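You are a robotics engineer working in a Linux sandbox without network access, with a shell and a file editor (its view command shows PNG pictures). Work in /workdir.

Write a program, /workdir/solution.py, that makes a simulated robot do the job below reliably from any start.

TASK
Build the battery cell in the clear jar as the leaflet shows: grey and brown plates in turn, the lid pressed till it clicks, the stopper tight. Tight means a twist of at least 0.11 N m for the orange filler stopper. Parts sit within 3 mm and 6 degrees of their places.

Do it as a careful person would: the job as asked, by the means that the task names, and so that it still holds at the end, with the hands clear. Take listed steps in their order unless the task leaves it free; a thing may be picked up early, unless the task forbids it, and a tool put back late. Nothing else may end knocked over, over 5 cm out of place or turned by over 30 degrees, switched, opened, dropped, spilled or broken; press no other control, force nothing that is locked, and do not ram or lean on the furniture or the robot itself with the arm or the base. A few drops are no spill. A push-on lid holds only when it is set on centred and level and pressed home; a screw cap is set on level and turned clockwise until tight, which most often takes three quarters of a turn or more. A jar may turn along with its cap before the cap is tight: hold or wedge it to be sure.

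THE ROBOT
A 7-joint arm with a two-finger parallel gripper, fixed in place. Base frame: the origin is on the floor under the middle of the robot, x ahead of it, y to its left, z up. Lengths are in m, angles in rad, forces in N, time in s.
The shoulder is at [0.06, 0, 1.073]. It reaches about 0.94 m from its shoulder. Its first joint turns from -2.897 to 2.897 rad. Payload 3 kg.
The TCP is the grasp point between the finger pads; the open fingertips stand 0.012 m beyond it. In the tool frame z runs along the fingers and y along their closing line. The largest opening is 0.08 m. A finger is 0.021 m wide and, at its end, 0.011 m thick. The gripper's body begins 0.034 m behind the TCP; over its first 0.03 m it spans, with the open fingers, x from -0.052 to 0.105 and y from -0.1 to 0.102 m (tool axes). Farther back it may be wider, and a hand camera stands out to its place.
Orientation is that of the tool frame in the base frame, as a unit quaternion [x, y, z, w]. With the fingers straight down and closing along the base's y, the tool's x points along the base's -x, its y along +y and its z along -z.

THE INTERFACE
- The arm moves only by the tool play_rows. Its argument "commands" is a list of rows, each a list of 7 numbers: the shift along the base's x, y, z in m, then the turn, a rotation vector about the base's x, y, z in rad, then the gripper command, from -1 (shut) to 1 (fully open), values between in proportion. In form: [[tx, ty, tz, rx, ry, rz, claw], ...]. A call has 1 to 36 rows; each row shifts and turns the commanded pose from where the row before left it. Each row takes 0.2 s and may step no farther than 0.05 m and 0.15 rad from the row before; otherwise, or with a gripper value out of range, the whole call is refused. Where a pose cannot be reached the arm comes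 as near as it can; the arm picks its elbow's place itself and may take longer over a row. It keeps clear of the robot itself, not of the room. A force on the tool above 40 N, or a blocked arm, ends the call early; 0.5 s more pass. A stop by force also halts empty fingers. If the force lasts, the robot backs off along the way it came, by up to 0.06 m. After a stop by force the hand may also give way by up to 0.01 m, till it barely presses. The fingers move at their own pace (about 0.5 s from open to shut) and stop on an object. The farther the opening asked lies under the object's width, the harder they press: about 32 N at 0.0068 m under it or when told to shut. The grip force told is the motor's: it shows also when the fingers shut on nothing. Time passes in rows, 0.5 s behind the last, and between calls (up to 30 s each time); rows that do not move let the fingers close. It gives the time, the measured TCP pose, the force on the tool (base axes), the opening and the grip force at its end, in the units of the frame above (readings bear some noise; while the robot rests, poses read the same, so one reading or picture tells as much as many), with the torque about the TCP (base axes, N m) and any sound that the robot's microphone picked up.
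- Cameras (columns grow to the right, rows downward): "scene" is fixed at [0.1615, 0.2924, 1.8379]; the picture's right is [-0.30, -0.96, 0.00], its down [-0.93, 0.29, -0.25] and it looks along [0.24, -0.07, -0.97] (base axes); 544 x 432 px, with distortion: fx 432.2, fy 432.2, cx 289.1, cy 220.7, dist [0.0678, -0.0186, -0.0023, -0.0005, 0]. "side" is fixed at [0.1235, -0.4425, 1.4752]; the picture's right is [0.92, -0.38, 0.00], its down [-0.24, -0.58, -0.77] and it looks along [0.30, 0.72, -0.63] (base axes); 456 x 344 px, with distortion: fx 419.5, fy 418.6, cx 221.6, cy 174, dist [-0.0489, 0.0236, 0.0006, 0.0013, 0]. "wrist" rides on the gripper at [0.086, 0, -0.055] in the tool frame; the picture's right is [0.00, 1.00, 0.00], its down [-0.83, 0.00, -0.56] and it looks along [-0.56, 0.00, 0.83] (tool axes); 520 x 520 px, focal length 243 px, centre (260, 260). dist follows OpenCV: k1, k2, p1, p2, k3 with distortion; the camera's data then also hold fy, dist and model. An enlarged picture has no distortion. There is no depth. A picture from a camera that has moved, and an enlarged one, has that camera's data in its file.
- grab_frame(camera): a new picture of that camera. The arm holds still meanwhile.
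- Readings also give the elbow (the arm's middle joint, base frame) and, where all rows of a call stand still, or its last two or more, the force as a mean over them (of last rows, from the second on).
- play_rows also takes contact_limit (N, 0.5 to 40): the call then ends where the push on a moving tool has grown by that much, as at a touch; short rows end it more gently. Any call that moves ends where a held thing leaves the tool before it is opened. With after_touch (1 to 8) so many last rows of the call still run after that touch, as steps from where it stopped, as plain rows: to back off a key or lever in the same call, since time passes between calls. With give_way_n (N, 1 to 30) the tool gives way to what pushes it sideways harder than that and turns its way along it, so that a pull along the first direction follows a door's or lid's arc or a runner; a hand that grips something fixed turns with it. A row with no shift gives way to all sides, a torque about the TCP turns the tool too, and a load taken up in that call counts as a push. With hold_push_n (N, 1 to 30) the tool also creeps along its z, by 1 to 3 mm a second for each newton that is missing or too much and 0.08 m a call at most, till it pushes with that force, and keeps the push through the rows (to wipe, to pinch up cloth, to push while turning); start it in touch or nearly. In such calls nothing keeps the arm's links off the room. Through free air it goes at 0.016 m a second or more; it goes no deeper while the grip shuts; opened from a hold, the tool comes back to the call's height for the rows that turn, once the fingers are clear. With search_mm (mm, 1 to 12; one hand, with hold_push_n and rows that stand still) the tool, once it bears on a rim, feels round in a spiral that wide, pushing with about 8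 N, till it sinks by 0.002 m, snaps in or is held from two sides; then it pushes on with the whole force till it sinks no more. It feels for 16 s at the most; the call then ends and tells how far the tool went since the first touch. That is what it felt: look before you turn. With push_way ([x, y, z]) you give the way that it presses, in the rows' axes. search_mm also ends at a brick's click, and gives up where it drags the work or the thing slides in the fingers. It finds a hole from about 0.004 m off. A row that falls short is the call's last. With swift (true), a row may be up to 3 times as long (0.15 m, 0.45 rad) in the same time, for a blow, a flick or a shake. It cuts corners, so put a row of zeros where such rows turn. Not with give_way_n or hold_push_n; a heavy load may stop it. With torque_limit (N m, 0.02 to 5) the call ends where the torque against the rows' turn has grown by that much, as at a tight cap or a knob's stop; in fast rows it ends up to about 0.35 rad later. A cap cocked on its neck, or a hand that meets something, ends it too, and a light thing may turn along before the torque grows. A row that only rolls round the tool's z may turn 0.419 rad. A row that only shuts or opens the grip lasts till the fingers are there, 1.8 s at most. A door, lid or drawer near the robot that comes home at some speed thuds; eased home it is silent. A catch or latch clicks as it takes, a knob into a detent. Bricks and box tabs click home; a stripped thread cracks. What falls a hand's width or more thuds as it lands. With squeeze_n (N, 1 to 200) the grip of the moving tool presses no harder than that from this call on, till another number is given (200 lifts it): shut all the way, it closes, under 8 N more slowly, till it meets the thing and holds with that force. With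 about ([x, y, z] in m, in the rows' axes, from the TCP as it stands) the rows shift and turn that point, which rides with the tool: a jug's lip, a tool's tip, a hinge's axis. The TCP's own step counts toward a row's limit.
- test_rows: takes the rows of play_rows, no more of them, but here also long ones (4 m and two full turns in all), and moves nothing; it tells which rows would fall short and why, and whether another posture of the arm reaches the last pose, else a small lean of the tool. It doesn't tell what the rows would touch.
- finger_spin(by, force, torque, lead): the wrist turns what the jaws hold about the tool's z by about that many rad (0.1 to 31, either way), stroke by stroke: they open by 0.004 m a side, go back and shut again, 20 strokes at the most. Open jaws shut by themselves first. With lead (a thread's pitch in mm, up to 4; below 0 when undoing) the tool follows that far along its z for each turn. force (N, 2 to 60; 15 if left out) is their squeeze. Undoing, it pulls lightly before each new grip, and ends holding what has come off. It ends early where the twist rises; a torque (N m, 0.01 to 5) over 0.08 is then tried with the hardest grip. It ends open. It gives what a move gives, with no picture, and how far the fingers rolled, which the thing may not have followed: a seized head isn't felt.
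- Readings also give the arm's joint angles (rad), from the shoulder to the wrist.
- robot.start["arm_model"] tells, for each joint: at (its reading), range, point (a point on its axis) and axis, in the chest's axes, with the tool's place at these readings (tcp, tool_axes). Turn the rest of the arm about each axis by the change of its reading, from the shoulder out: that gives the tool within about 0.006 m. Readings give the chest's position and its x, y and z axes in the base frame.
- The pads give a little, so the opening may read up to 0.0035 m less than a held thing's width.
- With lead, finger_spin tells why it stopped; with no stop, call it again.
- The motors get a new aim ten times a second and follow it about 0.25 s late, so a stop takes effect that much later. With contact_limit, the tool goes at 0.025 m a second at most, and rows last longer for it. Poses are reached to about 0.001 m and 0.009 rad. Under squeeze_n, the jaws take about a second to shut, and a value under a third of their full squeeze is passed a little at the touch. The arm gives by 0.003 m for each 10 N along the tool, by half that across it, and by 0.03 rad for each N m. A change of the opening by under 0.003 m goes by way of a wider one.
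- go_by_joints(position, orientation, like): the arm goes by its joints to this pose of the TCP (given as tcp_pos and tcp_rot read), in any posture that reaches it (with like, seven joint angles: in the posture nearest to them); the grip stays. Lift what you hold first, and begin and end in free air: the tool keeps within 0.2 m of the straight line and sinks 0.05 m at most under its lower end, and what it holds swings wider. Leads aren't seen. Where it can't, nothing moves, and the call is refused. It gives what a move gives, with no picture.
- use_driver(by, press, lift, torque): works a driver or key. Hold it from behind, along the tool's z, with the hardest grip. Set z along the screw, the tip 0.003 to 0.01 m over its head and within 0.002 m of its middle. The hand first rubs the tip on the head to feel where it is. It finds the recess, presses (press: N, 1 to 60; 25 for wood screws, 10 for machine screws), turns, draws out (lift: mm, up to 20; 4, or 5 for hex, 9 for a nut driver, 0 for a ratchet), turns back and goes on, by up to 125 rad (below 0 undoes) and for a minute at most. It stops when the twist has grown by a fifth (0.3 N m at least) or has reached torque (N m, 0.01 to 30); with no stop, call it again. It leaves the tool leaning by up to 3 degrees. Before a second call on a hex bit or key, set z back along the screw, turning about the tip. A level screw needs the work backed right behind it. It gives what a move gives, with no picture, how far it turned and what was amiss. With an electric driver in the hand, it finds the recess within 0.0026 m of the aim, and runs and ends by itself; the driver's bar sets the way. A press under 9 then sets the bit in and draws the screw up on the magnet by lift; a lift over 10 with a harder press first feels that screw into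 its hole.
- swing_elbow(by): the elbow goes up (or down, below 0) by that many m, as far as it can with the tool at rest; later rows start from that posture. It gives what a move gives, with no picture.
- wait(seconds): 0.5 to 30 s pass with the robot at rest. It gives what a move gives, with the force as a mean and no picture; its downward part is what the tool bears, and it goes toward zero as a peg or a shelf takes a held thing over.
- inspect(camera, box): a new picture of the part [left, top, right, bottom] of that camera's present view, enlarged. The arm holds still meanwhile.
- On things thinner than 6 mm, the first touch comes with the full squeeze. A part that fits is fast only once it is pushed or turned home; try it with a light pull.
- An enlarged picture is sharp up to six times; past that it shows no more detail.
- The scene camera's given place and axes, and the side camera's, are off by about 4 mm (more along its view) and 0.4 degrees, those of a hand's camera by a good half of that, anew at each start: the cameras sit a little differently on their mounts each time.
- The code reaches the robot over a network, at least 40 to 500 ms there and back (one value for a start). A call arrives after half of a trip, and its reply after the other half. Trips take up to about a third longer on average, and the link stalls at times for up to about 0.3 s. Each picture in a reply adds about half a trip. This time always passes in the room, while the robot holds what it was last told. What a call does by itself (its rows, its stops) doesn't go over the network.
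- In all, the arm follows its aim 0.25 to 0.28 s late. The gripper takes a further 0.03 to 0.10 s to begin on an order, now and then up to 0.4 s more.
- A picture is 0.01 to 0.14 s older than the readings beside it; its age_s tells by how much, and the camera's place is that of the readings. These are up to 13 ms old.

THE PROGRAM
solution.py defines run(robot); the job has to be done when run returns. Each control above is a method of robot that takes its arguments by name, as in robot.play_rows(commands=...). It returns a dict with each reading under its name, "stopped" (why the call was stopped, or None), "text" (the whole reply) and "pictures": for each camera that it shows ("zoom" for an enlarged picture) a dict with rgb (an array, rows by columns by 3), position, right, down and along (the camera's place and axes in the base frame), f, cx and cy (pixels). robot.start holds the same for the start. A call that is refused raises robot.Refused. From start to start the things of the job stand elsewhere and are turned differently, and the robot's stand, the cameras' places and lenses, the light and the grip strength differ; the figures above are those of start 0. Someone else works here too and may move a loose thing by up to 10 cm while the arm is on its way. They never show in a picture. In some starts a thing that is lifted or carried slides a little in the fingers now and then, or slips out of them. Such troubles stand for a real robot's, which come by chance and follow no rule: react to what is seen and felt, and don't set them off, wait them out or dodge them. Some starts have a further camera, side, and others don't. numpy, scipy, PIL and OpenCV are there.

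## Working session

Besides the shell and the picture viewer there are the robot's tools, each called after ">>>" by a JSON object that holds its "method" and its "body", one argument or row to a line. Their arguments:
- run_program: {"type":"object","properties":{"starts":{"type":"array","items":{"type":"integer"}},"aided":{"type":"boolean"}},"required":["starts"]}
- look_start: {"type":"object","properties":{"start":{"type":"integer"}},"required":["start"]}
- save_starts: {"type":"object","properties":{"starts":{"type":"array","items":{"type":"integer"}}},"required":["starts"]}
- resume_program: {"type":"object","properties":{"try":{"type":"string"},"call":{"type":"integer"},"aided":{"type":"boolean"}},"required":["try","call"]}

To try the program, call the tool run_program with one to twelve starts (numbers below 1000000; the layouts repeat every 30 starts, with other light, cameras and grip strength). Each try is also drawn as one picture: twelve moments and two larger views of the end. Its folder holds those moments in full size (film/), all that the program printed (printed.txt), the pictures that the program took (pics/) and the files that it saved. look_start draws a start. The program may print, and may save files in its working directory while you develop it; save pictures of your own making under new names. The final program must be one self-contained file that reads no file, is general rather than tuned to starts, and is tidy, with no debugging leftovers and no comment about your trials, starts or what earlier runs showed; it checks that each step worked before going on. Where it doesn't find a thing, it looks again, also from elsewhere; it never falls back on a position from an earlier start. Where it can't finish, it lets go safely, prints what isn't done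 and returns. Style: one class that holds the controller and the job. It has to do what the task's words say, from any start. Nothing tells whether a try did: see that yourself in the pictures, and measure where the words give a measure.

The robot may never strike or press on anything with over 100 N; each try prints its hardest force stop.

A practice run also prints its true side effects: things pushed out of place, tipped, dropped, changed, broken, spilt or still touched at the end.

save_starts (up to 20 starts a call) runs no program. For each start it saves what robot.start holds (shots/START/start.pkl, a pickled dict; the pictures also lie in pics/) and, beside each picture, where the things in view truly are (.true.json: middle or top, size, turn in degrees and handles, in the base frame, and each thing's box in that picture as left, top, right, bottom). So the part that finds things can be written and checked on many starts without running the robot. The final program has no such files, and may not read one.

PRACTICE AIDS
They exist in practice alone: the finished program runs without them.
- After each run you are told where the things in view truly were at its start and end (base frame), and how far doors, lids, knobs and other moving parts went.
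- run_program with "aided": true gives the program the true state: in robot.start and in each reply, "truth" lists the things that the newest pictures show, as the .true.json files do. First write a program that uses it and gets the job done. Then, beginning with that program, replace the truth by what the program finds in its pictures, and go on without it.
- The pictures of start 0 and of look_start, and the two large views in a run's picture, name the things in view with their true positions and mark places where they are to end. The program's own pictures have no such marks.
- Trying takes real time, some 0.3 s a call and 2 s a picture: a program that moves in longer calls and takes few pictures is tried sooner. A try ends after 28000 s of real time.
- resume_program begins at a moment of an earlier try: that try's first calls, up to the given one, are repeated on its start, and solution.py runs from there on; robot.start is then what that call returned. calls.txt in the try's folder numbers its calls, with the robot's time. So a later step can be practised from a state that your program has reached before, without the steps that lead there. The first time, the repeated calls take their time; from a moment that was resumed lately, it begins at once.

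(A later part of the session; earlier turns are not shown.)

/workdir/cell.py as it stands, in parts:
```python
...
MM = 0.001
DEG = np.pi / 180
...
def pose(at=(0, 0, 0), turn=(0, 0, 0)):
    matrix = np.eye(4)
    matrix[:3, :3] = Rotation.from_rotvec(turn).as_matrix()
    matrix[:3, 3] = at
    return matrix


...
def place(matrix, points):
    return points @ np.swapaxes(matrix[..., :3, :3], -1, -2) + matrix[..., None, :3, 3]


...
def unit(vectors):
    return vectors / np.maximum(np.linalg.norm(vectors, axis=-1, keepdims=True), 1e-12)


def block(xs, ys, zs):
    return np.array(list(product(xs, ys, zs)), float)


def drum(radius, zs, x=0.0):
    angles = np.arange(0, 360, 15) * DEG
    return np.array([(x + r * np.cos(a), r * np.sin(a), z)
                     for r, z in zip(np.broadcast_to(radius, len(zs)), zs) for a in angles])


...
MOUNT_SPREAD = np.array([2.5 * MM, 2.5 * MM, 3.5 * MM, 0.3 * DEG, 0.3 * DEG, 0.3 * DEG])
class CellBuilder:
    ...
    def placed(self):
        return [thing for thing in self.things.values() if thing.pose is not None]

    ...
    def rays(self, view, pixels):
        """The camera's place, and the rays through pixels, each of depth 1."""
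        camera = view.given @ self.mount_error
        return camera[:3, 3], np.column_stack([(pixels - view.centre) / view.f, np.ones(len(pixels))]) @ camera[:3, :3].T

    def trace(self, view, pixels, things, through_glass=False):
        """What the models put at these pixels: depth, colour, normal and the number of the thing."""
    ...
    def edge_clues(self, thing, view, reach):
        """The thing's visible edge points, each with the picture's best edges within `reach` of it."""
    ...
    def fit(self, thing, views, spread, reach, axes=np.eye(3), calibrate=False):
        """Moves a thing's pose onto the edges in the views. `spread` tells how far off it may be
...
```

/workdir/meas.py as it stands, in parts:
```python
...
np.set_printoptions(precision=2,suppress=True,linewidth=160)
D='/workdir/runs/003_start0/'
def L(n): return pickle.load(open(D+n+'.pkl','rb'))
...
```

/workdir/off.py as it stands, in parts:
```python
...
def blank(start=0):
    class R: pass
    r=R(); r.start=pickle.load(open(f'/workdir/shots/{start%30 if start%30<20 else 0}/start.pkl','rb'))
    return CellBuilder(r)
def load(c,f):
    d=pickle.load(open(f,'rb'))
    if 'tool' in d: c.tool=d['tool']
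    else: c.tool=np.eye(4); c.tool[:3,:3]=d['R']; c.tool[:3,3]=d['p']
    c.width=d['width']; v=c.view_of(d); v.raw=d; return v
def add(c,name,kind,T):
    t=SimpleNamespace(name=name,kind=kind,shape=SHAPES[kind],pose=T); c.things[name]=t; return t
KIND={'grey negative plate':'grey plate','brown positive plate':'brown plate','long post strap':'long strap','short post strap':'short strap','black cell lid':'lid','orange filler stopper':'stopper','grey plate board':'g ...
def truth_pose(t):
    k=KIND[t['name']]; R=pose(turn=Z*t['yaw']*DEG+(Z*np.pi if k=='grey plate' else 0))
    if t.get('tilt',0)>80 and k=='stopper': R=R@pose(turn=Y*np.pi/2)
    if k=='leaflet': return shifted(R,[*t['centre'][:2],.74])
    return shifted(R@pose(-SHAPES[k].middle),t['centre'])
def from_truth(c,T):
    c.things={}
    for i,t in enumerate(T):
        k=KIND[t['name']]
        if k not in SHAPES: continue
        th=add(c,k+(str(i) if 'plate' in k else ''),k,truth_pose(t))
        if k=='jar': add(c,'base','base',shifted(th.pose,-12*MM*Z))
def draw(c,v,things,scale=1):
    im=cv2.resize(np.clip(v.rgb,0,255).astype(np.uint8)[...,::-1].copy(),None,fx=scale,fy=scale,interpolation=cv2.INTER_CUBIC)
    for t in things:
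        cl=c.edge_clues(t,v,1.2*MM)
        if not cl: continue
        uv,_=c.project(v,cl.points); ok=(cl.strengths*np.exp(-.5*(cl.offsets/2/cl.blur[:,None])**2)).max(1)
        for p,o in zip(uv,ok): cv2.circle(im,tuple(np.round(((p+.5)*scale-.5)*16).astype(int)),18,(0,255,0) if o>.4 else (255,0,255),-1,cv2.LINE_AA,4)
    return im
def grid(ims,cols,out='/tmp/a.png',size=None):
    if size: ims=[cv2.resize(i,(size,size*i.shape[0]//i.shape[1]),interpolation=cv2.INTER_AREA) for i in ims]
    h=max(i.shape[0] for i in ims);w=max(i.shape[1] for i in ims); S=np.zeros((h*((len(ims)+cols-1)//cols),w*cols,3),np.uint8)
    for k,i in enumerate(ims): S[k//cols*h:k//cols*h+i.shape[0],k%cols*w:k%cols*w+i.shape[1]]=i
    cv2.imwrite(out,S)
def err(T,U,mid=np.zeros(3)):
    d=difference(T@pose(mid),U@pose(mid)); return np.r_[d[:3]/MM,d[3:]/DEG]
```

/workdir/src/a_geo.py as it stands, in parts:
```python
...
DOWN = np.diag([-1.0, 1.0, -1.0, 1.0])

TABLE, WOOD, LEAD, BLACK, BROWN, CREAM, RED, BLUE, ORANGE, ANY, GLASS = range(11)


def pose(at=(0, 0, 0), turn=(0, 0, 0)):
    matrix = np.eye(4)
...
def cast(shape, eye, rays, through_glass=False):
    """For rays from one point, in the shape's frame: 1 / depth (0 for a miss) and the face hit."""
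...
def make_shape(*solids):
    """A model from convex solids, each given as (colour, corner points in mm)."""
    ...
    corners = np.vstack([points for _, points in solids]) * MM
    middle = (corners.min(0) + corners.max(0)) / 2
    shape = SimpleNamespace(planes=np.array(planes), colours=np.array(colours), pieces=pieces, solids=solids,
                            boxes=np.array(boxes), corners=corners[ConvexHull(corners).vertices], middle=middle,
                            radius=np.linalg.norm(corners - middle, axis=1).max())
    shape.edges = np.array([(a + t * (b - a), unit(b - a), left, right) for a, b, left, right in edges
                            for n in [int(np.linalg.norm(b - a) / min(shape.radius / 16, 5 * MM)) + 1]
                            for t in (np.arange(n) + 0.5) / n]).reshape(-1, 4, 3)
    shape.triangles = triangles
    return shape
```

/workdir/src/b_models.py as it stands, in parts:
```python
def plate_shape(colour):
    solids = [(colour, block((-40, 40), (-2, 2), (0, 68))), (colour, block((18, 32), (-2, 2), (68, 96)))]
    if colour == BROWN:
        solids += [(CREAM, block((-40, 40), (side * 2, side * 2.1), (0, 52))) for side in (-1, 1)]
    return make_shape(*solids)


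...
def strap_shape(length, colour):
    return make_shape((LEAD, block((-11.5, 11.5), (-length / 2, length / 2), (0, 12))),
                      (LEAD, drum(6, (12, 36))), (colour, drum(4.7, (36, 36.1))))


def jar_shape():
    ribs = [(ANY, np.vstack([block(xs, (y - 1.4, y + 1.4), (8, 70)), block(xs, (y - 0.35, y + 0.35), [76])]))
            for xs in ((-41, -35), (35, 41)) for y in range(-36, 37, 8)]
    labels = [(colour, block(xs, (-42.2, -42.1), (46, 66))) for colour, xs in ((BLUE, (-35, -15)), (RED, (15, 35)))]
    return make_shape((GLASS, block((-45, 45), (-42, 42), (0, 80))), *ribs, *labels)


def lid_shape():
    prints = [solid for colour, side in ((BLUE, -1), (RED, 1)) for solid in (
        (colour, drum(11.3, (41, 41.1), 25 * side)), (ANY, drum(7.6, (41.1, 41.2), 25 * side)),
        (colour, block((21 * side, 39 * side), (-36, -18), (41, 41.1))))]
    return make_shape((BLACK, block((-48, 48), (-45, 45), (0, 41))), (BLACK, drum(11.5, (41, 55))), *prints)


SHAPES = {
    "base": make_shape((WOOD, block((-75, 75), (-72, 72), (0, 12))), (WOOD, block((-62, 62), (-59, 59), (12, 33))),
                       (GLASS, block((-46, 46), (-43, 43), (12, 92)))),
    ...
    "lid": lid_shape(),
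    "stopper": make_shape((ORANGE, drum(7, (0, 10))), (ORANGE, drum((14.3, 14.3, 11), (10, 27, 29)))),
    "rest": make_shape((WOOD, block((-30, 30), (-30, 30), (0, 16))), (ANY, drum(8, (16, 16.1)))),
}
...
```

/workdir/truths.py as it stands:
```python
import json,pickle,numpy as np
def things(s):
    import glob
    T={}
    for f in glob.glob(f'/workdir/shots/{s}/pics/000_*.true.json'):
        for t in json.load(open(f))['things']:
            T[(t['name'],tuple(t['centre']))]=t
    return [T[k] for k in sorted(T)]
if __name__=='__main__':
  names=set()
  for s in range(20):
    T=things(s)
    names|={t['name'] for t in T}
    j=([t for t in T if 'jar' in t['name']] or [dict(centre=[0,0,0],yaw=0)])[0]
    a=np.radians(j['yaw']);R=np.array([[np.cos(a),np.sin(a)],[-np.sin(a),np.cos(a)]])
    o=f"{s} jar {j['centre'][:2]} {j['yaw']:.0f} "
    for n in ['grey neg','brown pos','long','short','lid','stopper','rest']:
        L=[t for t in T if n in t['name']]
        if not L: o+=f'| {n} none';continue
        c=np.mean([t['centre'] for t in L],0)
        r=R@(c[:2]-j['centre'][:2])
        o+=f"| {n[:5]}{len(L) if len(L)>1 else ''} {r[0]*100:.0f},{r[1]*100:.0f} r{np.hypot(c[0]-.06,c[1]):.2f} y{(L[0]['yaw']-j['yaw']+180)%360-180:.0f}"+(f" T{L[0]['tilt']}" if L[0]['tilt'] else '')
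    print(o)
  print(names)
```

View /tmp/a.png

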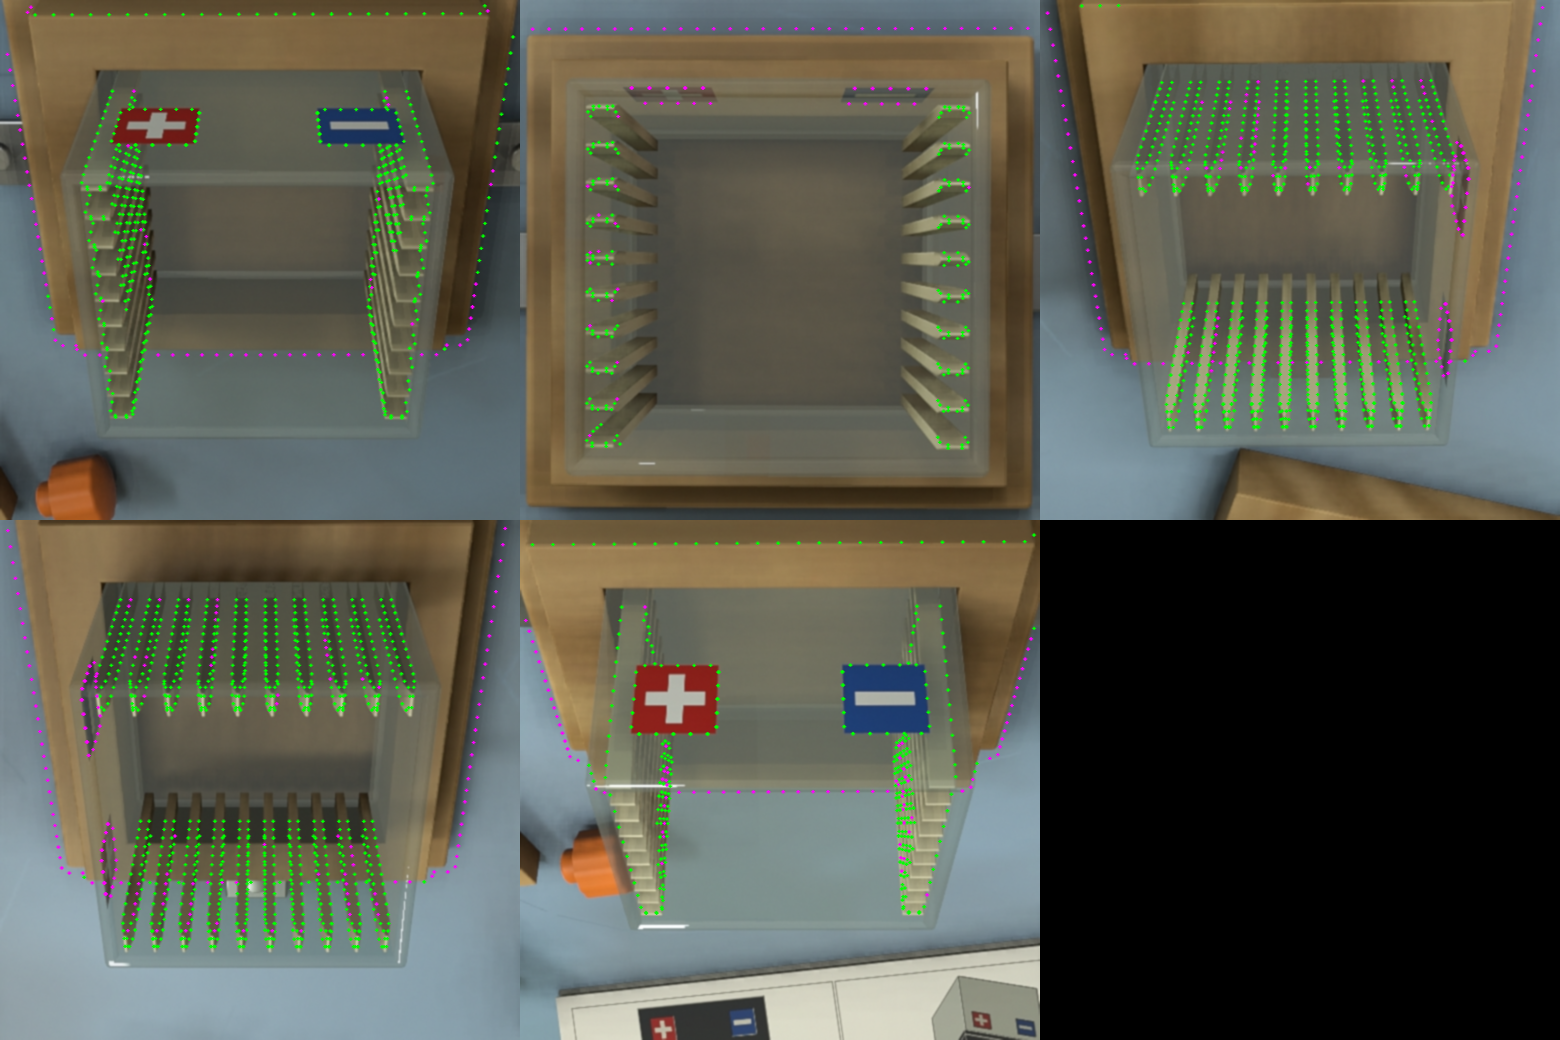

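```bash
cd /workdir; cat > dims.py <<'EOF'
from off import *
from truths import things
from scipy.spatial import cKDTree
def dims(c,groups,reach=3*MM,sp=np.array([1,1,.2,.1,.1,1])*[MM,MM,MM,DEG,DEG,DEG],cal=False,dsp=1.5*MM):
    rows=[];keys={}
    for g,(t,V) in enumerate(groups):
        tree=cKDTree(t.shape.edges[:,0]); mid=place(t.pose,t.shape.middle[None])
        for v in V:
            cl=c.edge_clues(t,v,reach)
            if not cl: continue
            E=t.shape.edges[tree.query(place(np.linalg.inv(t.pose),cl.points))[1]]
            J=np.hstack([cl.way,np.cross(cl.points-mid,cl.way)])*sp
            Jc=-np.hstack([cl.way@cl.camera[:3,:3],np.cross(cl.points-cl.camera[:3,3],cl.way)@cl.camera[:3,:3]])*MOUNT_SPREAD*(1 if cal else 0)
            for i,e in enumerate(E):
                M=np.linalg.pinv(np.array([e[2],e[3],e[1]]),1e-3); w=(cl.way[i]@t.pose[:3,:3])@M; a={}
                for k in (0,1):
                    n=e[2+k]; d=n@e[0]/MM; ax=np.argmax(abs(n))
                    if abs(n[ax])>.9999: key=('xyz'[ax]+('+' if n[ax]*d*np.sign(n[ax])>0 else '-') if ax<2 else 'z'+'+-'[int(n[2]<0)],round(abs(d),1))
                    elif abs(n[2])<1e-3:
                        x0=25*np.sign(e[0][0]) if t.kind=='lid' and e[0][2]<.0413 and abs(e[0][0])>.0125 else 0
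                        key=('r',round((d-n[0]*x0)/np.cos(7.5*DEG),1))
                    else: key=('o',round(abs(n[2]),2))
                    if t.kind=='jar' and key[0][0]=='y' and key[1]<40: key=('rib',0)
                    a[keys.setdefault(key,len(keys))]=a.get(keys.get(key),0)+w[k]
                rows.append((g,J[i],Jc[i],a,cl.offsets[i],cl.strengths[i],cl.blur[i],cl.weight[i]))
    G=len(groups); S=np.zeros((len(rows),6*G+6+len(keys)))
    for i,r in enumerate(rows):
        S[i,6*r[0]:6*r[0]+6]=r[1]; S[i,6*G:6*G+6]=r[2]
        for k,w in r[3].items(): S[i,6*G+6+k]=w*dsp
    o,s,b,w=(np.array([r[k] for r in rows]) for k in (4,5,6,7))
    step=np.zeros(S.shape[1])
    for tol in np.geomspace(reach*.6,.2*MM,40):
        sg=np.maximum(b,tol); sh=s*np.exp(-.5*((o-(S@step)[:,None])/1.5/sg[:,None])**2); sh*=(w/sg**2/(sh.sum(1)+.15))[:,None]
        H=S.T@(S*sh.sum(1)[:,None])+np.eye(len(step)); step=np.linalg.solve(H,S.T@(sh*o).sum(1))
    sd=np.sqrt(np.diag(np.linalg.inv(H)))
    print(groups[0][0].kind,'pose',step[:6]*sp/[MM,MM,MM,DEG,DEG,DEG],'cal',step[6*G:6*G+6]*MOUNT_SPREAD/[MM,MM,MM,DEG,DEG,DEG] if cal else '')
    print('   ',' '.join(f"{k[0]}{k[1]}:{step[6*G+6+i]*dsp/MM:+.2f}({sd[6*G+6+i]*dsp/MM:.1f})" for k,i in sorted(keys.items()) if sd[6*G+6+i]<.8))
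U=np.array([MM,MM,MM,DEG,DEG,DEG])
if __name__=='__main__':
    c=blank(); from_truth(c,things(0)); D='runs/003_start0/'; c.table_shade=np.log(np.float32([116.6,135.8,144.5]))
    L=lambda *n:[load(c,D+x+'.pkl') for x in n]
    V=L(*[f'jar{i}' for i in range(5)]); j=c.things['jar']
    c.fit(j,V,np.array([2,2,.3,.05,.05,1])*U,5*MM,calibrate=True); print(err(np.eye(4),c.mount_error),err(truth_pose([t for t in things(0) if 'jar' in t['name']][0]),j.pose))
    dims(c,[(j,V)],1.3*MM,cal=True,dsp=.5*MM)
    dims(c,[(c.things['base'],V+L('jar0_w','jar2_w','jar3_w','jar4_w'))],6*MM,dsp=3*MM)
    ims=[]
    for kind,names in [('grey rack',['grey0','grey1','grey2']),('brown rack',['brown0','brown1']),('grey plate',['grey0','grey1','grey2']),('brown plate',['brown0','brown1']),('long strap',['long0','long1']),('lid',['lid0','lid1']),('stopper',['stop0','stop1']),('rest',['stop0_w','stop1_w','jar0_w','jar3_w'])]:
        V=L(*names); T=[t for t in c.placed() if t.kind==kind]
        if kind=='stopper': T[0].pose=T[0].pose@pose(T[0].shape.middle)@pose(turn=X*np.pi)@pose(-T[0].shape.middle) if 0 else T[0].pose
        if not T and kind=='rest': T=[add(c,'rest','rest',pose([*place(j.pose,np.array([[.142,.147,0]]))[0,:2],.74],Z*-76*DEG))]
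        if not T: print('no',kind); continue
        sp=np.array([2,2,.2,1 if 'plate' in kind else .1,1 if 'plate' in kind else .1,1.5])*U
        for t in T:
            T0=t.pose.copy(); q=c.fit(t,V,sp,4*MM); print(kind,round(q,2),err(T0,t.pose,t.shape.middle))
        dims(c,[(t,V) for t in T],sp=sp); ims+=[draw(c,v,T) for v in V[:1]]
    grid(ims,4,size=390)
EOF
python3 dims.py
```

```text
[ 2.26 -2.21 -0.53  0.22 -0.24  0.1 ] [-0.3   0.24 -0.38  0.01 -0.03 -0.16]
jar pose [ 0.01 -0.02  0.02  0.01  0.   -0.07] cal [ 0.06  0.24  0.17  0.07 -0.02  0.07]
    o0.17:+0.02(0.0) rib0:+0.06(0.0) x+35.0:-0.06(0.1) x+41.0:-0.13(0.1) x-15.0:-0.08(0.1) x-35.0:+0.11(0.0) y+42.2:+0.15(0.1) y-42.1:-0.23(0.1) z+66.0:-0.31(0.2) z+76.0:+0.56(0.2) z-46.0:+0.12(0.3)
base pose [-0.43  0.15 -0.01  0.   -0.05 -0.14] cal 
    x+62.0:-0.17(0.1) x+75.0:-0.19(0.1) y+59.0:-1.04(0.1) y+72.0:-2.13(0.1) z+12.0:-1.98(0.3) z+33.0:-0.16(0.2) z-0.0:+0.23(0.5) z-12.0:+0.50(0.5)
grey rack 0.81 [-0.45 -0.04 -1.31 -0.06 -0.06 -0.32]
grey rack pose [ 0.05 -0.04  0.01  0.05  0.09 -0.  ] cal 
    x+55.0:-0.09(0.0) y+105.0:+0.09(0.1) z+26.0:-0.33(0.2) z-0.0:-0.67(0.2)
no brown rack
grey plate 0.69 [ 0.23 -0.09 -1.03 -0.04 -0.1  -0.15]
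grey plate 0.63 [-0.57 -0.   -1.09  0.21  0.13 -0.22]
grey plate 0.74 [-0.26  0.08 -1.18  0.01  0.05 -0.29]
grey plate 0.67 [ 0.01  0.1  -1.26 -0.08 -0.2  -0.51]
grey plate 0.67 [ 0.25  0.16 -1.23 -0.31 -0.23 -0.57]
grey plate pose [-0.04 -0.02  0.02  0.03  0.14 -0.03] cal 
    x+32.0:-0.03(0.1) x+40.0:-0.12(0.0) x-18.0:-0.15(0.1) y+2.0:-0.05(0.0) z+68.0:-0.13(0.1) z+96.0:-1.18(0.1) z-68.0:-0.11(0.3)
brown plate 0.55 [-0.8  -0.16 -1.08  0.07 -0.08 -0.15]
brown plate 0.56 [-0.13 -0.26 -1.19 -0.15  0.03 -0.34]
brown plate 0.64 [-0.15 -0.37 -1.23 -0.6  -0.67 -0.62]
brown plate 0.54 [-0.63 -0.63 -0.92  0.2  -0.29 -0.73]
brown plate pose [ 0.17 -0.02  0.03 -0.31 -0.18 -0.35] cal 
    x+32.0:-0.04(0.1) x+40.0:-0.21(0.1) x-18.0:-0.19(0.1) y+2.0:-0.04(0.0) y+2.1:-0.25(0.1) y-2.0:+0.14(0.1) z+52.0:-0.47(0.1) z+68.0:-0.40(0.1) z+96.0:-1.06(0.2) z-0.0:-5.99(0.3) z-68.0:+0.05(0.3)
long strap 0.5 [-0.4   0.09 -0.48  0.03  0.01 -0.42]
long strap pose [ 0.19  0.34 -0.02  0.02  0.05 -0.21] cal 
    r4.7:+0.13(0.1) r6.0:+0.32(0.1) x+11.5:-0.52(0.1) y+36.5:-0.19(0.1) z+12.0:-0.43(0.6) z+36.0:-1.78(0.5) z+36.1:-0.39(0.5) z-0.0:+0.84(0.6) z-12.0:-2.61(0.6) z-36.0:+0.37(0.6)
lid 0.79 [-0.05 -0.47  0.07  0.02  0.    0.19]
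lid pose [-0.14 -0.06  0.03 -0.01  0.04  0.02] cal 
    r7.6:+0.05(0.1) r11.3:+0.24(0.1) r11.5:+0.33(0.1) x+39.0:+0.01(0.1) x+48.0:-0.30(0.1) x-21.0:+0.13(0.1) y+36.0:+1.02(0.2) y+45.0:-0.13(0.1) y-18.0:-0.87(0.1) z+41.0:-0.08(0.3) z+41.1:+0.50(0.3) z+41.2:+0.39(0.3) z+55.0:-0.17(0.5) z-0.0:-0.09(0.5) z-41.0:-0.47(0.3) z-41.1:-0.55(0.4)
stopper 0.19 [ 1.06 -0.05 -0.16 -0.01  0.02  0.16]
stopper pose [-0.77 -0.12 -0.09  0.   -0.01 -0.48] cal 
    o0.85:-1.83(0.6) r7.0:-1.99(0.1) r14.3:-0.01(0.1) z+10.0:+0.28(0.7) z+29.0:-0.68(0.7) z-0.0:-0.49(0.7) z-10.0:-1.04(0.7)
rest 0.79 [-0.39 -0.07 -0.89 -0.01 -0.01 -0.36]
rest pose [ 0.48 -0.53 -0.07 -0.04 -0.03  0.08] cal 
    r8.0:-0.80(0.2) x+30.0:-0.29(0.2) y+30.0:-0.16(0.1) z+16.0:-1.57(0.3) z+16.1:-1.04(0.4) z-0.0:+0.49(0.4) z-16.0:+0.78(0.6)
```

View /tmp/a.png

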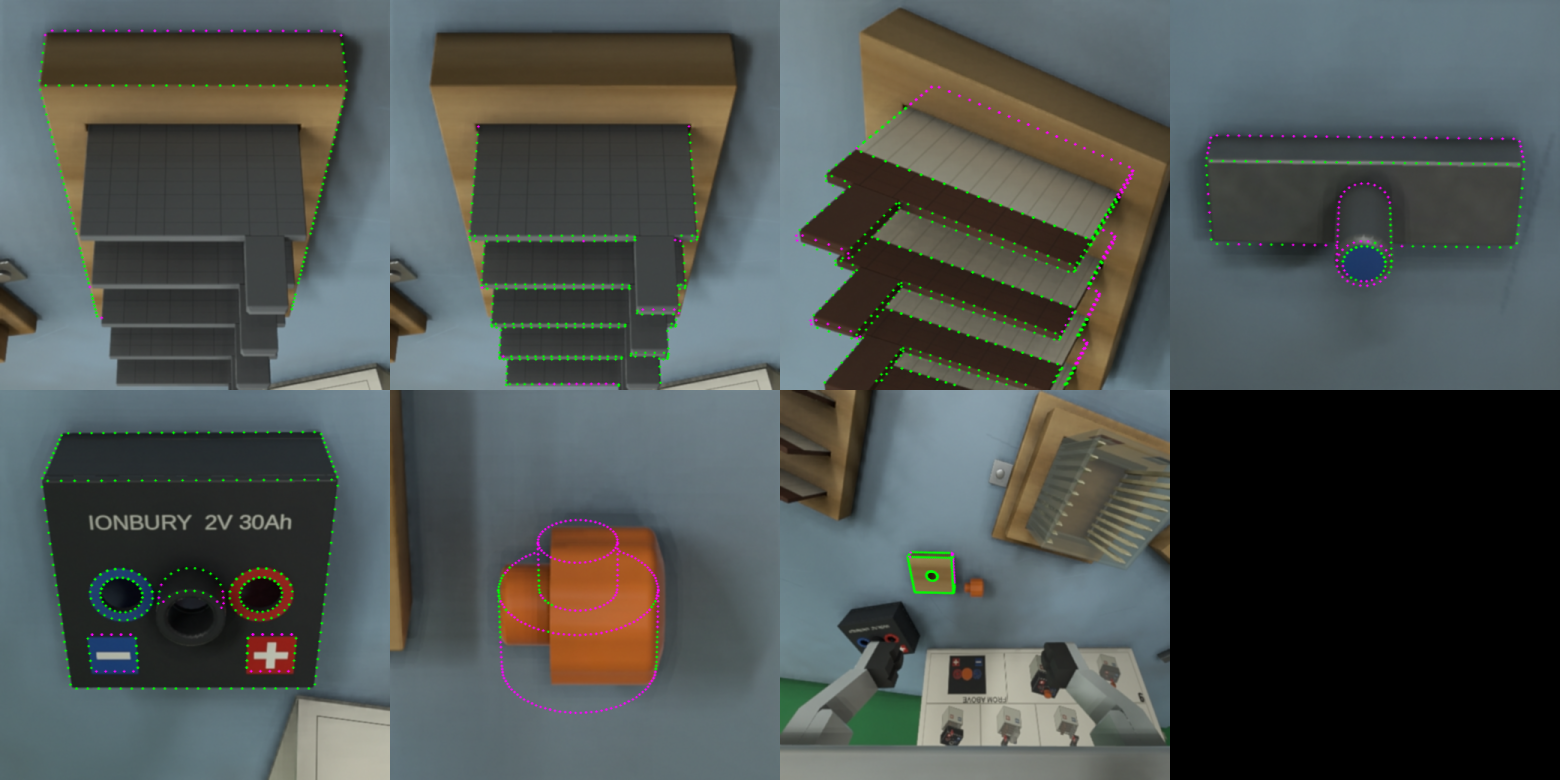

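```bash
cd /workdir; python3 - <<'EOF'
import re
s=open('dims.py').read()
s=s.replace("a[keys.setdefault(key,len(keys))]=","key=(t.kind,)+key\n                    if key[1]=='z-' and key[2]==0 or key[1:]==('z+',26.0): continue\n                    a[keys.setdefault(key,len(keys))]=")
s=s.replace("""    print('   ',' '.join(f"{k[0]}{k[1]}:{step[6*G+6+i]*dsp/MM:+.2f}({sd[6*G+6+i]*dsp/MM:.1f})" for k,i in sorted(keys.items()) if sd[6*G+6+i]<.8))""","""    for kind in sorted({k[0] for k in keys}): print('   ',kind,' '.join(f"{k[1]}{k[2]}:{step[6*G+6+i]*dsp/MM:+.2f}" for k,i in sorted(keys.items()) if k[0]==kind and sd[6*G+6+i]*dsp<.45*MM))
    if cal: c.mount_error=c.mount_error@pose(*np.split(step[6*G:6*G+6]*MOUNT_SPREAD,2))""")
open('dims.py','w').write(s)
s=open('src/b_models.py').read()
s=s.replace("(-72, 72), (0, 12))), (WOOD, block((-62, 62), (-59, 59), (12, 33)))","(-70, 70), (0, 12))), (WOOD, block((-62, 62), (-58, 58), (12, 34)))").replace("(-36, -18)","(-37, -19)").replace("(-11.5, 11.5), (-length","(-11, 11), (-length").replace("drum(11.5, (41","drum(11.8, (41").replace("drum(11.3,","drum(11.5,")
s=s.replace("(8, 70)","(8, 71)").replace("[76]","[77.5]").replace("(46, 66)","(47, 67)").replace("(-42.2, -42.1)","(-42.35, -42.3)")
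open('src/b_models.py','w').write(s)
EOF
cat > /tmp/t.py <<'EOF'
from dims import *
c=blank(); from_truth(c,things(0)); D='runs/003_start0/'; c.table_shade=np.log(np.float32([116.6,135.8,144.5]))
L=lambda *n:[load(c,D+x+'.pkl') for x in n]
c.mount_error=pose(np.array([2.3,-2.5,-1.5])*MM,np.array([.25,-.25,.12])*DEG)
bp=[t for t in c.placed() if t.kind=='brown plate']
r=bp[0].pose.copy(); r[:3,3]=np.mean([t.pose[:3,3] for t in bp],0)-[0,0,.006]; add(c,'brown rack','brown rack',r)
j=c.things['jar']; add(c,'rest','rest',pose([*place(j.pose,np.array([[.142,.147,0]]))[0,:2],.74],Z*-76*DEG))
s=c.things['stopper']; s.pose=pose([.611,.173,.7543],Z*15*DEG)@pose(turn=Y*np.pi/2)@pose(-s.shape.middle)
V=L('stop0','stop1'); best=None
for a in range(0,360,45):
    s.pose=pose([.611,.173,.7543],Z*a*DEG)@pose(turn=Y*np.pi/2)@pose(-s.shape.middle); q=c.fit(s,V,np.array([2,2,.2,1,1,20])*U,5*MM)
    if not best or q>best[0]: best=(q,s.pose,a)
s.pose=best[1]; print(best[0],best[2])
G=[]
J=[f'jar{i}' for i in range(5)]
for kind,names in [('jar',J),('base',J+['jar0_w','jar2_w','jar3_w','jar4_w']),('grey rack',['grey0','grey1','grey2']),('brown rack',['brown0','brown1']),('grey plate',['grey0','grey1','grey2']),('brown plate',['brown0','brown1']),('long strap',['long0','long1']),('lid',['lid0','lid1']),('stopper',['stop0','stop1']),('rest',['stop0_w','stop1_w','jar0_w','jar3_w'])]:
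    V=L(*names); G+=[(t,V) for t in c.placed() if t.kind==kind]
for it in range(2):
    for t,V in G: c.fit(t,V,np.array([2,2,.001,.01,.01,1.5])*U,2.5*MM)
    dims(c,G,2*MM,sp=np.array([1,1,.02,.1,.1,1])*U,cal=True,dsp=1*MM); print(err(np.eye(4),c.mount_error))
print(s.pose)
grid([draw(c,v,[t]) for t,V in G if t.kind in('stopper','long strap') for v in V],4,size=390)
EOF
python3 - < /tmp/t.py | tail -17
```

```text
[ 2.25 -2.55 -1.38  0.09 -0.22 -0.04]
jar pose [ 0.01  0.09 -0.    0.06  0.    0.02] cal [ 0.04 -0.02  0.09 -0.01 -0.    0.  ]
    base x+62.0:+0.13 x+75.0:-0.22 y+58.0:+0.16 y+70.0:-0.21 z+12.0:-1.02 z+34.0:-0.79 z-12.0:+0.19
    brown plate x+32.0:-0.04 x+40.0:-0.18 x-18.0:-0.16 y+2.0:-0.06 y+2.1:-0.20 y-2.0:+0.10 z+52.0:-0.33 z+68.0:-0.50 z+96.0:-1.26 z-68.0:+0.21
    brown rack x+55.0:-0.25 y+85.0:-0.19
    grey plate x+32.0:+0.00 x+40.0:-0.10 x-18.0:-0.23 y+2.0:-0.05 z+68.0:-0.47 z+96.0:-1.58 z-68.0:+0.41
    grey rack x+55.0:-0.24 y+105.0:-0.08
    jar o0.16:-0.26 rib0:+0.06 x+35.0:+0.02 x+41.0:-0.07 x-15.0:-0.12 x-35.0:-0.04 y+42.4:+0.02 y-42.3:-0.02 z+67.0:-1.30 z+77.5:-0.48 z-47.0:+1.07
    lid r7.6:+0.06 r11.5:+0.08 r11.8:+0.09 x+39.0:+0.14 x+48.0:-0.16 x-21.0:+0.07 y+37.0:+0.16 y+45.0:-0.02 y-19.0:+0.06 z+41.0:+0.22 z+41.1:+0.75 z+41.2:+0.63 z-41.0:-0.68 z-41.1:-0.72
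    long strap r4.7:+0.13 r6.0:+0.31 x+11.0:-0.01 y+36.5:-0.25 z+12.0:+0.24 z+36.0:-1.27 z+36.1:+0.13 z-12.0:-1.55 z-36.0:-0.13
    rest r8.0:-0.75 x+30.0:-0.24 y+30.0:-0.09 z+16.0:-1.39 z+16.1:-0.86
    stopper o0.85:-0.62 r7.0:-0.23 r14.3:+0.04 z+10.0:-1.40 z+29.0:-2.34 z-10.0:+1.22
[ 2.29 -2.57 -1.29  0.08 -0.22 -0.04]
[[ 0.01 -0.97 -0.23  0.61]
 [-0.05 -0.23  0.97  0.16]
 [-1.   -0.   -0.05  0.75]
 [ 0.    0.    0.    1.  ]]
```

View /tmp/a.png

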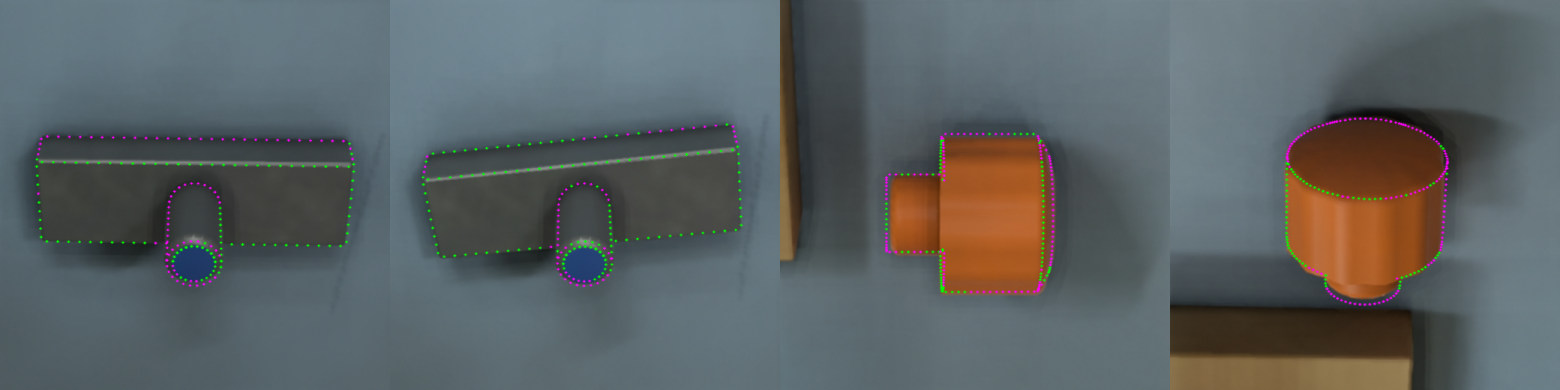

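```bash
cd /workdir; python3 - <<'EOF'
s=open('src/b_models.py').read()
s=s.replace("(8, 71)","(8, 70)").replace("[77.5]","[77]").replace("(47, 67)","(45.8, 65.8)")
s=s.replace("(0, 12))), (WOOD, block((-62, 62), (-58, 58), (12, 34)))","(0, 11))), (WOOD, block((-62, 62), (-58, 58), (11, 33)))")
s=s.replace("(LEAD, drum(6, (12, 36)))","(LEAD, drum((6.3, 6.3, 5), (12, 34.5, 36)))").replace("drum(4.7,","drum(4.8,")
s=s.replace("(0, 16))), (ANY, drum(8, (16, 16.1)))","(0, 15))), (ANY, drum(7.3, (15, 15.1)))")
s=s.replace("(ORANGE, drum(7, (0, 10))), (ORANGE, drum((14.3, 14.3, 11), (10, 27, 29)))","(ORANGE, drum(6.8, (0, 9.3))), (ORANGE, drum((14.3, 14.3, 7), (9.3, 26, 28.3)))")
s=s.replace("(0, 68))), (colour, block((18, 32), (-2, 2), (68, 96)))","(0, 68))), (colour, block((18, 32), (-2, 2), (68, 95)))").replace("(side * 2, side * 2.1)","(side * 2, side * 2.03)")
open('src/b_models.py','w').write(s)
EOF
cat > /tmp/t.py <<'EOF'
from dims import *
c=blank()
v=load(c,'runs/010_start11/sv1.pkl')
px=np.array([(1120,254),(1243,307),(1064,389),(1233,425),(1095,294)],float); px=(px-[936,0])/.9
e,r=c.rays(v,px)
on=lambda i,z:e+r[i]*(z-e[2])/r[i,2]
a,b,k=on(0,.74),on(1,.74),on(4,.74); u=unit(b-a); n=np.cross(u,Z); print('w',np.linalg.norm(a-b)*1000,'back',(k-a)@n*1000,(k-a)@u*1000,(a+b)/2,np.degrees(np.arctan2(u[1],u[0])),n)
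for z in (.96,.98,1.0,1.02): print(z,np.linalg.norm(on(2,z)-on(3,z))*1000,(on(2,z)-a)@n*1000,(on(3,z)-a)@n*1000,(on(2,z)-a)@u*1000)
D='runs/005_start0/'; c.table_shade=np.log(np.float32([116.6,135.8,144.5])); c.mount_error=pose(np.array([2.29,-2.57,-1.29])*MM,np.array([.08,-.22,-.04])*DEG)
ims=[];G=[]
for n,k,s in (('p0','grey plate',-1),('p1','brown plate',1),('p8','grey plate',-1)):
    v=load(c,D+n+'.pkl'); c.things={}; t=add(c,'p',k,c.tool@DOWN@pose(turn=Z*(-np.pi/2+(np.pi if s<0 else 0)))@pose([-.025,0,-.092])); T0=t.pose.copy()
    q=c.fit(t,[v],np.array([2,2,5,2,2,2])*U,5*MM); print(q,err(T0,t.pose,t.shape.middle),np.linalg.inv(t.pose)@c.tool[:,3]*1000); ims.append(draw(c,v,[t])); dims(c,[(t,[v])],2*MM,sp=np.array([2,2,2,1,1,1])*U)
    tt=v.raw['truth']; tt=tt['things'] if isinstance(tt,dict) else tt
    u=max([x for x in tt if 'plate' in x['name']],key=lambda x:x['centre'][2]); print(u['centre'],u['size'],u['foot_top_z'],place(t.pose,np.array([[0,0,.048]]))*1000)
grid(ims,3,size=400)
EOF
python3 - < /tmp/t.py
```

```text
w 429.938409422407 back 185.76745898058795 -2.568846643431374 [ 0.35 -0.76  0.74] -13.518169789918316 [-0.23 -0.97  0.  ]
0.96 529.2194078744724 282.08846169456183 269.47263661999693 17.429485118480567
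0.98 484.1986160518885 225.07294778735093 213.53035325932495 9.593500270670658
1.0 439.1778242293047 168.05743388014025 157.58806989865323 1.757515422860799
1.02 394.15703240672104 111.04191997292936 101.64578653798125 -6.0784694249490965
0.8477910087084417 [ 0.54  0.54  1.68 -0.25  0.13 -0.23] [  24.26    0.74   90.43 1000.  ]
grey plate pose [-0.17 -0.02  0.06  0.04  0.03  0.03] cal 
    grey plate x+40.0:-0.02 x-18.0:-0.15 y+2.0:-0.16
[0.491, 0.25, 0.903] [0.08, 0.004, 0.096] [0.855, 0.951] [[491.7  250.32 902.68]]
0.9171186139043676 [-0.27  0.09 -0.61 -0.08 -0.16 -0.4 ] [  25.15    0.57   92.58 1000.  ]
brown plate pose [-0.34 -0.05  0.1   0.   -0.21  0.01] cal 
    brown plate x+40.0:-0.10 x-18.0:-0.09 y+2.0:-0.11 y-2.0:+0.08
[0.483, 0.249, 0.901] [0.08, 0.004, 0.096] [0.853, 0.949] [[483.51 249.68 900.44]]
0.8677400729733457 [-0.06  0.09  1.11 -0.39  0.11  0.09] [  24.61   -0.02   91.06 1000.  ]
grey plate pose [-0.05 -0.05  0.08  0.09  0.12  0.06] cal 
    grey plate x+40.0:+0.03 x-18.0:-0.15 y+2.0:-0.11
[0.427, 0.25, 0.902] [0.08, 0.004, 0.096] [0.854, 0.95] [[427.54 250.18 901.26]]
```

```bash
cd /workdir; python3 - <<'EOF'
s=open('src/a_geo.py').read()
s=s.replace("""    shape.triangles = triangles
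    return shape
""","""    shape.spots, shape.spot_colours, shape.spot_areas = surface_spots(shape, triangles)
    return shape


def surface_spots(shape, triangles, count=500):
    \"\"\"Points strewn over a shape, their colours, and the area each shows towards each of SIGHTS.\"\"\"
    corners, normals, colours = (np.array(column) for column in zip(*triangles))
    areas = np.linalg.norm(np.cross(corners[:, 1] - corners[:, 0], corners[:, 2] - corners[:, 0]), axis=1) / 2
    areas *= (colours != ANY) * np.where(np.isin(colours, (RED, BLUE)), 3, 1)
    if not areas.any():
        return None, None, None
    chosen = np.searchsorted(np.cumsum(areas), (np.arange(count) + 0.5) / count * areas.sum())
    a, b = np.sqrt(np.arange(count) * 0.7548777 % 1), np.arange(count) * 0.5698403 % 1
    spots = np.einsum("kn,nkd->nd", [1 - a, a * (1 - b), a * b], corners[chosen])
    shown = np.array([np.maximum(normals[chosen] @ sight, 0)
                      * (cast(shape, sight, spots - sight, shape.colours[0] == GLASS)[0] < 1.0003) for sight in SIGHTS])
    seen = shown.max(0) > 0.3
    return spots[seen].astype(np.float32), colours[chosen][seen], (shown[:, seen] * areas.sum() / count).astype(np.float32)
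""")
s=s.replace("""= range(11)
""","""= range(11)
SIGHTS = np.array([(np.sqrt(1 - z * z) * np.cos(2.39996 * i), np.sqrt(1 - z * z) * np.sin(2.39996 * i), z)
                   for i, z in enumerate(np.linspace(-0.995, 0.995, 200))])
""")
open('src/a_geo.py','w').write(s)
s=open('src/b_models.py').read()
s=s.replace("""    "rest": make""","""    "leaflet": make_shape((CREAM, block((-215, 215), (0, 3), (0, 305)))),
    "rest": make""")
open('src/b_models.py','w').write(s)
EOF
cat > /tmp/t.py <<'EOF'
from dims import *
from collections import defaultdict
data=defaultdict(list)
def shade(rgb):
    logs=np.log(rgb[:330].reshape(-1,3)+4.); b=logs[:,2]-logs[:,1]
    return np.median(logs[b>np.quantile(b,.7)],0).astype(np.float32)
def gather(c,v,s,only=None):
    st=1 if v.f<400 else 2
    ys,xs=np.mgrid[0:v.rgb.shape[0]:st,0:v.rgb.shape[1]:st]; T=c.placed()
    _,col,_,own=c.trace(v,np.c_[xs.ravel(),ys.ravel()].astype(float),T); col=col.reshape(xs.shape); own=own.reshape(xs.shape)
    logs=np.log(v.rgb[::st,::st]+4)-c.table_shade; tint=np.stack([logs[...,0]-logs[...,1],logs[...,2]-logs[...,1],logs.mean(-1)],-1)
    near=cv2.dilate(((own>=0)&(own<len(T))).astype(np.uint8),np.ones((21,21)))>0
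    for k in range(9):
        m=cv2.erode((col==k).astype(np.uint8),np.ones((3,3) if k in(RED,BLUE,BROWN) else (5,5)))>0
        if only is not None: m&=(own==[i for i,t in enumerate(T) if t is only][0])|((k==0)&cv2.dilate((own==[i for i,t in enumerate(T) if t is only][0]).astype(np.uint8),np.ones((31,31))).astype(bool))
        m&=near
        x=tint[m]
        if len(x): data[k].append(x[np.random.choice(len(x),min(len(x),400),replace=False)])
for s in (1,2,3,4,5,6,11,32):
    D=f'runs/010_start{s}/'; c=blank(s); T=pickle.load(open(D+'T.pkl','rb')); from_truth(c,T)
    V=[load(c,D+f'sv{i}.pkl') for i in range(3)]; c.table_shade=shade(V[1].rgb); print(s,np.exp(c.table_shade))
    c.fit(c.things['base'],V,np.array([.5,.5,.1,.01,.01,.3])*U,6*MM,calibrate=True)
    for v in V:
        for t in c.placed():
            if t.kind not in('jar',): c.fit(t,[v],np.array([2,2,.1,.01,.01,1])*U,3*MM)
        gather(c,v,s)
    for k,n in ((9,'long strap'),(10,'short strap'),(11,'lid'),(12,'stopper')):
        if os.path.exists(D+f'pre{k}.pkl'):
            v=load(c,D+f'pre{k}.pkl'); q=c.fit(c.things[n],[v],np.array([3,3,1,.01,.01,1])*U,5*MM)
            if q>.3: gather(c,v,s,c.things[n])
    for k in (0,1,7,8):
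        if os.path.exists(D+f'held{k}.pkl'):
            v=load(c,D+f'held{k}.pkl'); c.things={}; t=add(c,'p','brown plate' if k%2 else 'grey plate',c.tool@DOWN@pose(turn=Z*(-np.pi/2+(0 if k%2 else np.pi)))@pose([-.025,0,-.092]))
            q=c.fit(t,[v],np.array([2,2,5,2,2,2])*U,8*MM)
            if q>.5: gather(c,v,s,t)
pickle.dump(dict(data),open('/tmp/pal.pkl','wb'))
ims=[]; cols=[(255,160,80),(40,140,200),(130,130,130),(0,0,0),(20,40,110),(120,220,220),(0,0,255),(255,0,0),(0,120,255)]
for ax,(x0,x1,y0,y1) in (((0,1),(-1,2.2,-1.8,1.)),((0,2),(-1,2.2,-2,1)),((0,1),(-.2,.7,-.6,.3))):
    im=np.full((500,500,3),255,np.uint8)
    for k in range(9):
        x=np.vstack(data[k]); x=x[np.random.choice(len(x),1500)]
        for p in x: cv2.circle(im,(int((p[ax[0]]-x0)/(x1-x0)*500),int((y1-p[ax[1]])/(y1-y0)*500)),0,cols[k])
    ims.append(im)
grid(ims,3)
for k in range(9): x=np.vstack(data[k]); print(k,len(x),np.quantile(x,.05,0),np.median(x,0),np.quantile(x,.95,0))
EOF
time python3 - < /tmp/t.py
```

```text
1 [142.04 169.35 184.09]
2 [128.91 149.06 153.82]
3 [125.01 146.59 158.71]
4 [106.17 125.88 133.15]
5 [104.67 121.38 129.89]
6 [134.91 161.87 179.77]
11 [101.94 121.39 129.23]
32 [100.54 116.98 126.82]
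0 24400 [-0.02 -0.34 -1.16] [ 0.02 -0.01 -0.21] [0.35 0.01 0.2 ]
1 9600 [ 0.33 -0.57 -0.96] [ 0.36 -0.47 -0.44] [ 0.41 -0.42 -0.1 ]
2 15894 [ 0.09 -0.14 -1.11] [ 0.13 -0.1  -0.6 ] [ 0.18 -0.08 -0.13]
3 10112 [ 0.04 -0.14 -1.69] [ 0.12 -0.08 -1.23] [ 0.18 -0.01 -0.64]
4 11189 [ 0.37 -0.43 -1.8 ] [ 0.48 -0.33 -1.24] [ 0.56 -0.24 -0.85]
5 8518 [ 0.14 -0.25 -0.68] [ 0.18 -0.21 -0.16] [ 0.24 -0.19  0.09]
6 2848 [ 0.21 -0.29 -0.89] [ 1.24 -0.22 -0.5 ] [ 1.54 -0.13  0.37]
7 2708 [-0.41  0.04 -0.79] [-0.28  0.42 -0.51] [0.09 0.48 0.3 ]
8 4709 [ 0.68 -1.   -0.78] [ 0.76 -0.89 -0.42] [ 0.82 -0.65 -0.09]
real	0m42.732s
user	0m58.509s
sys	0m2.284s
```

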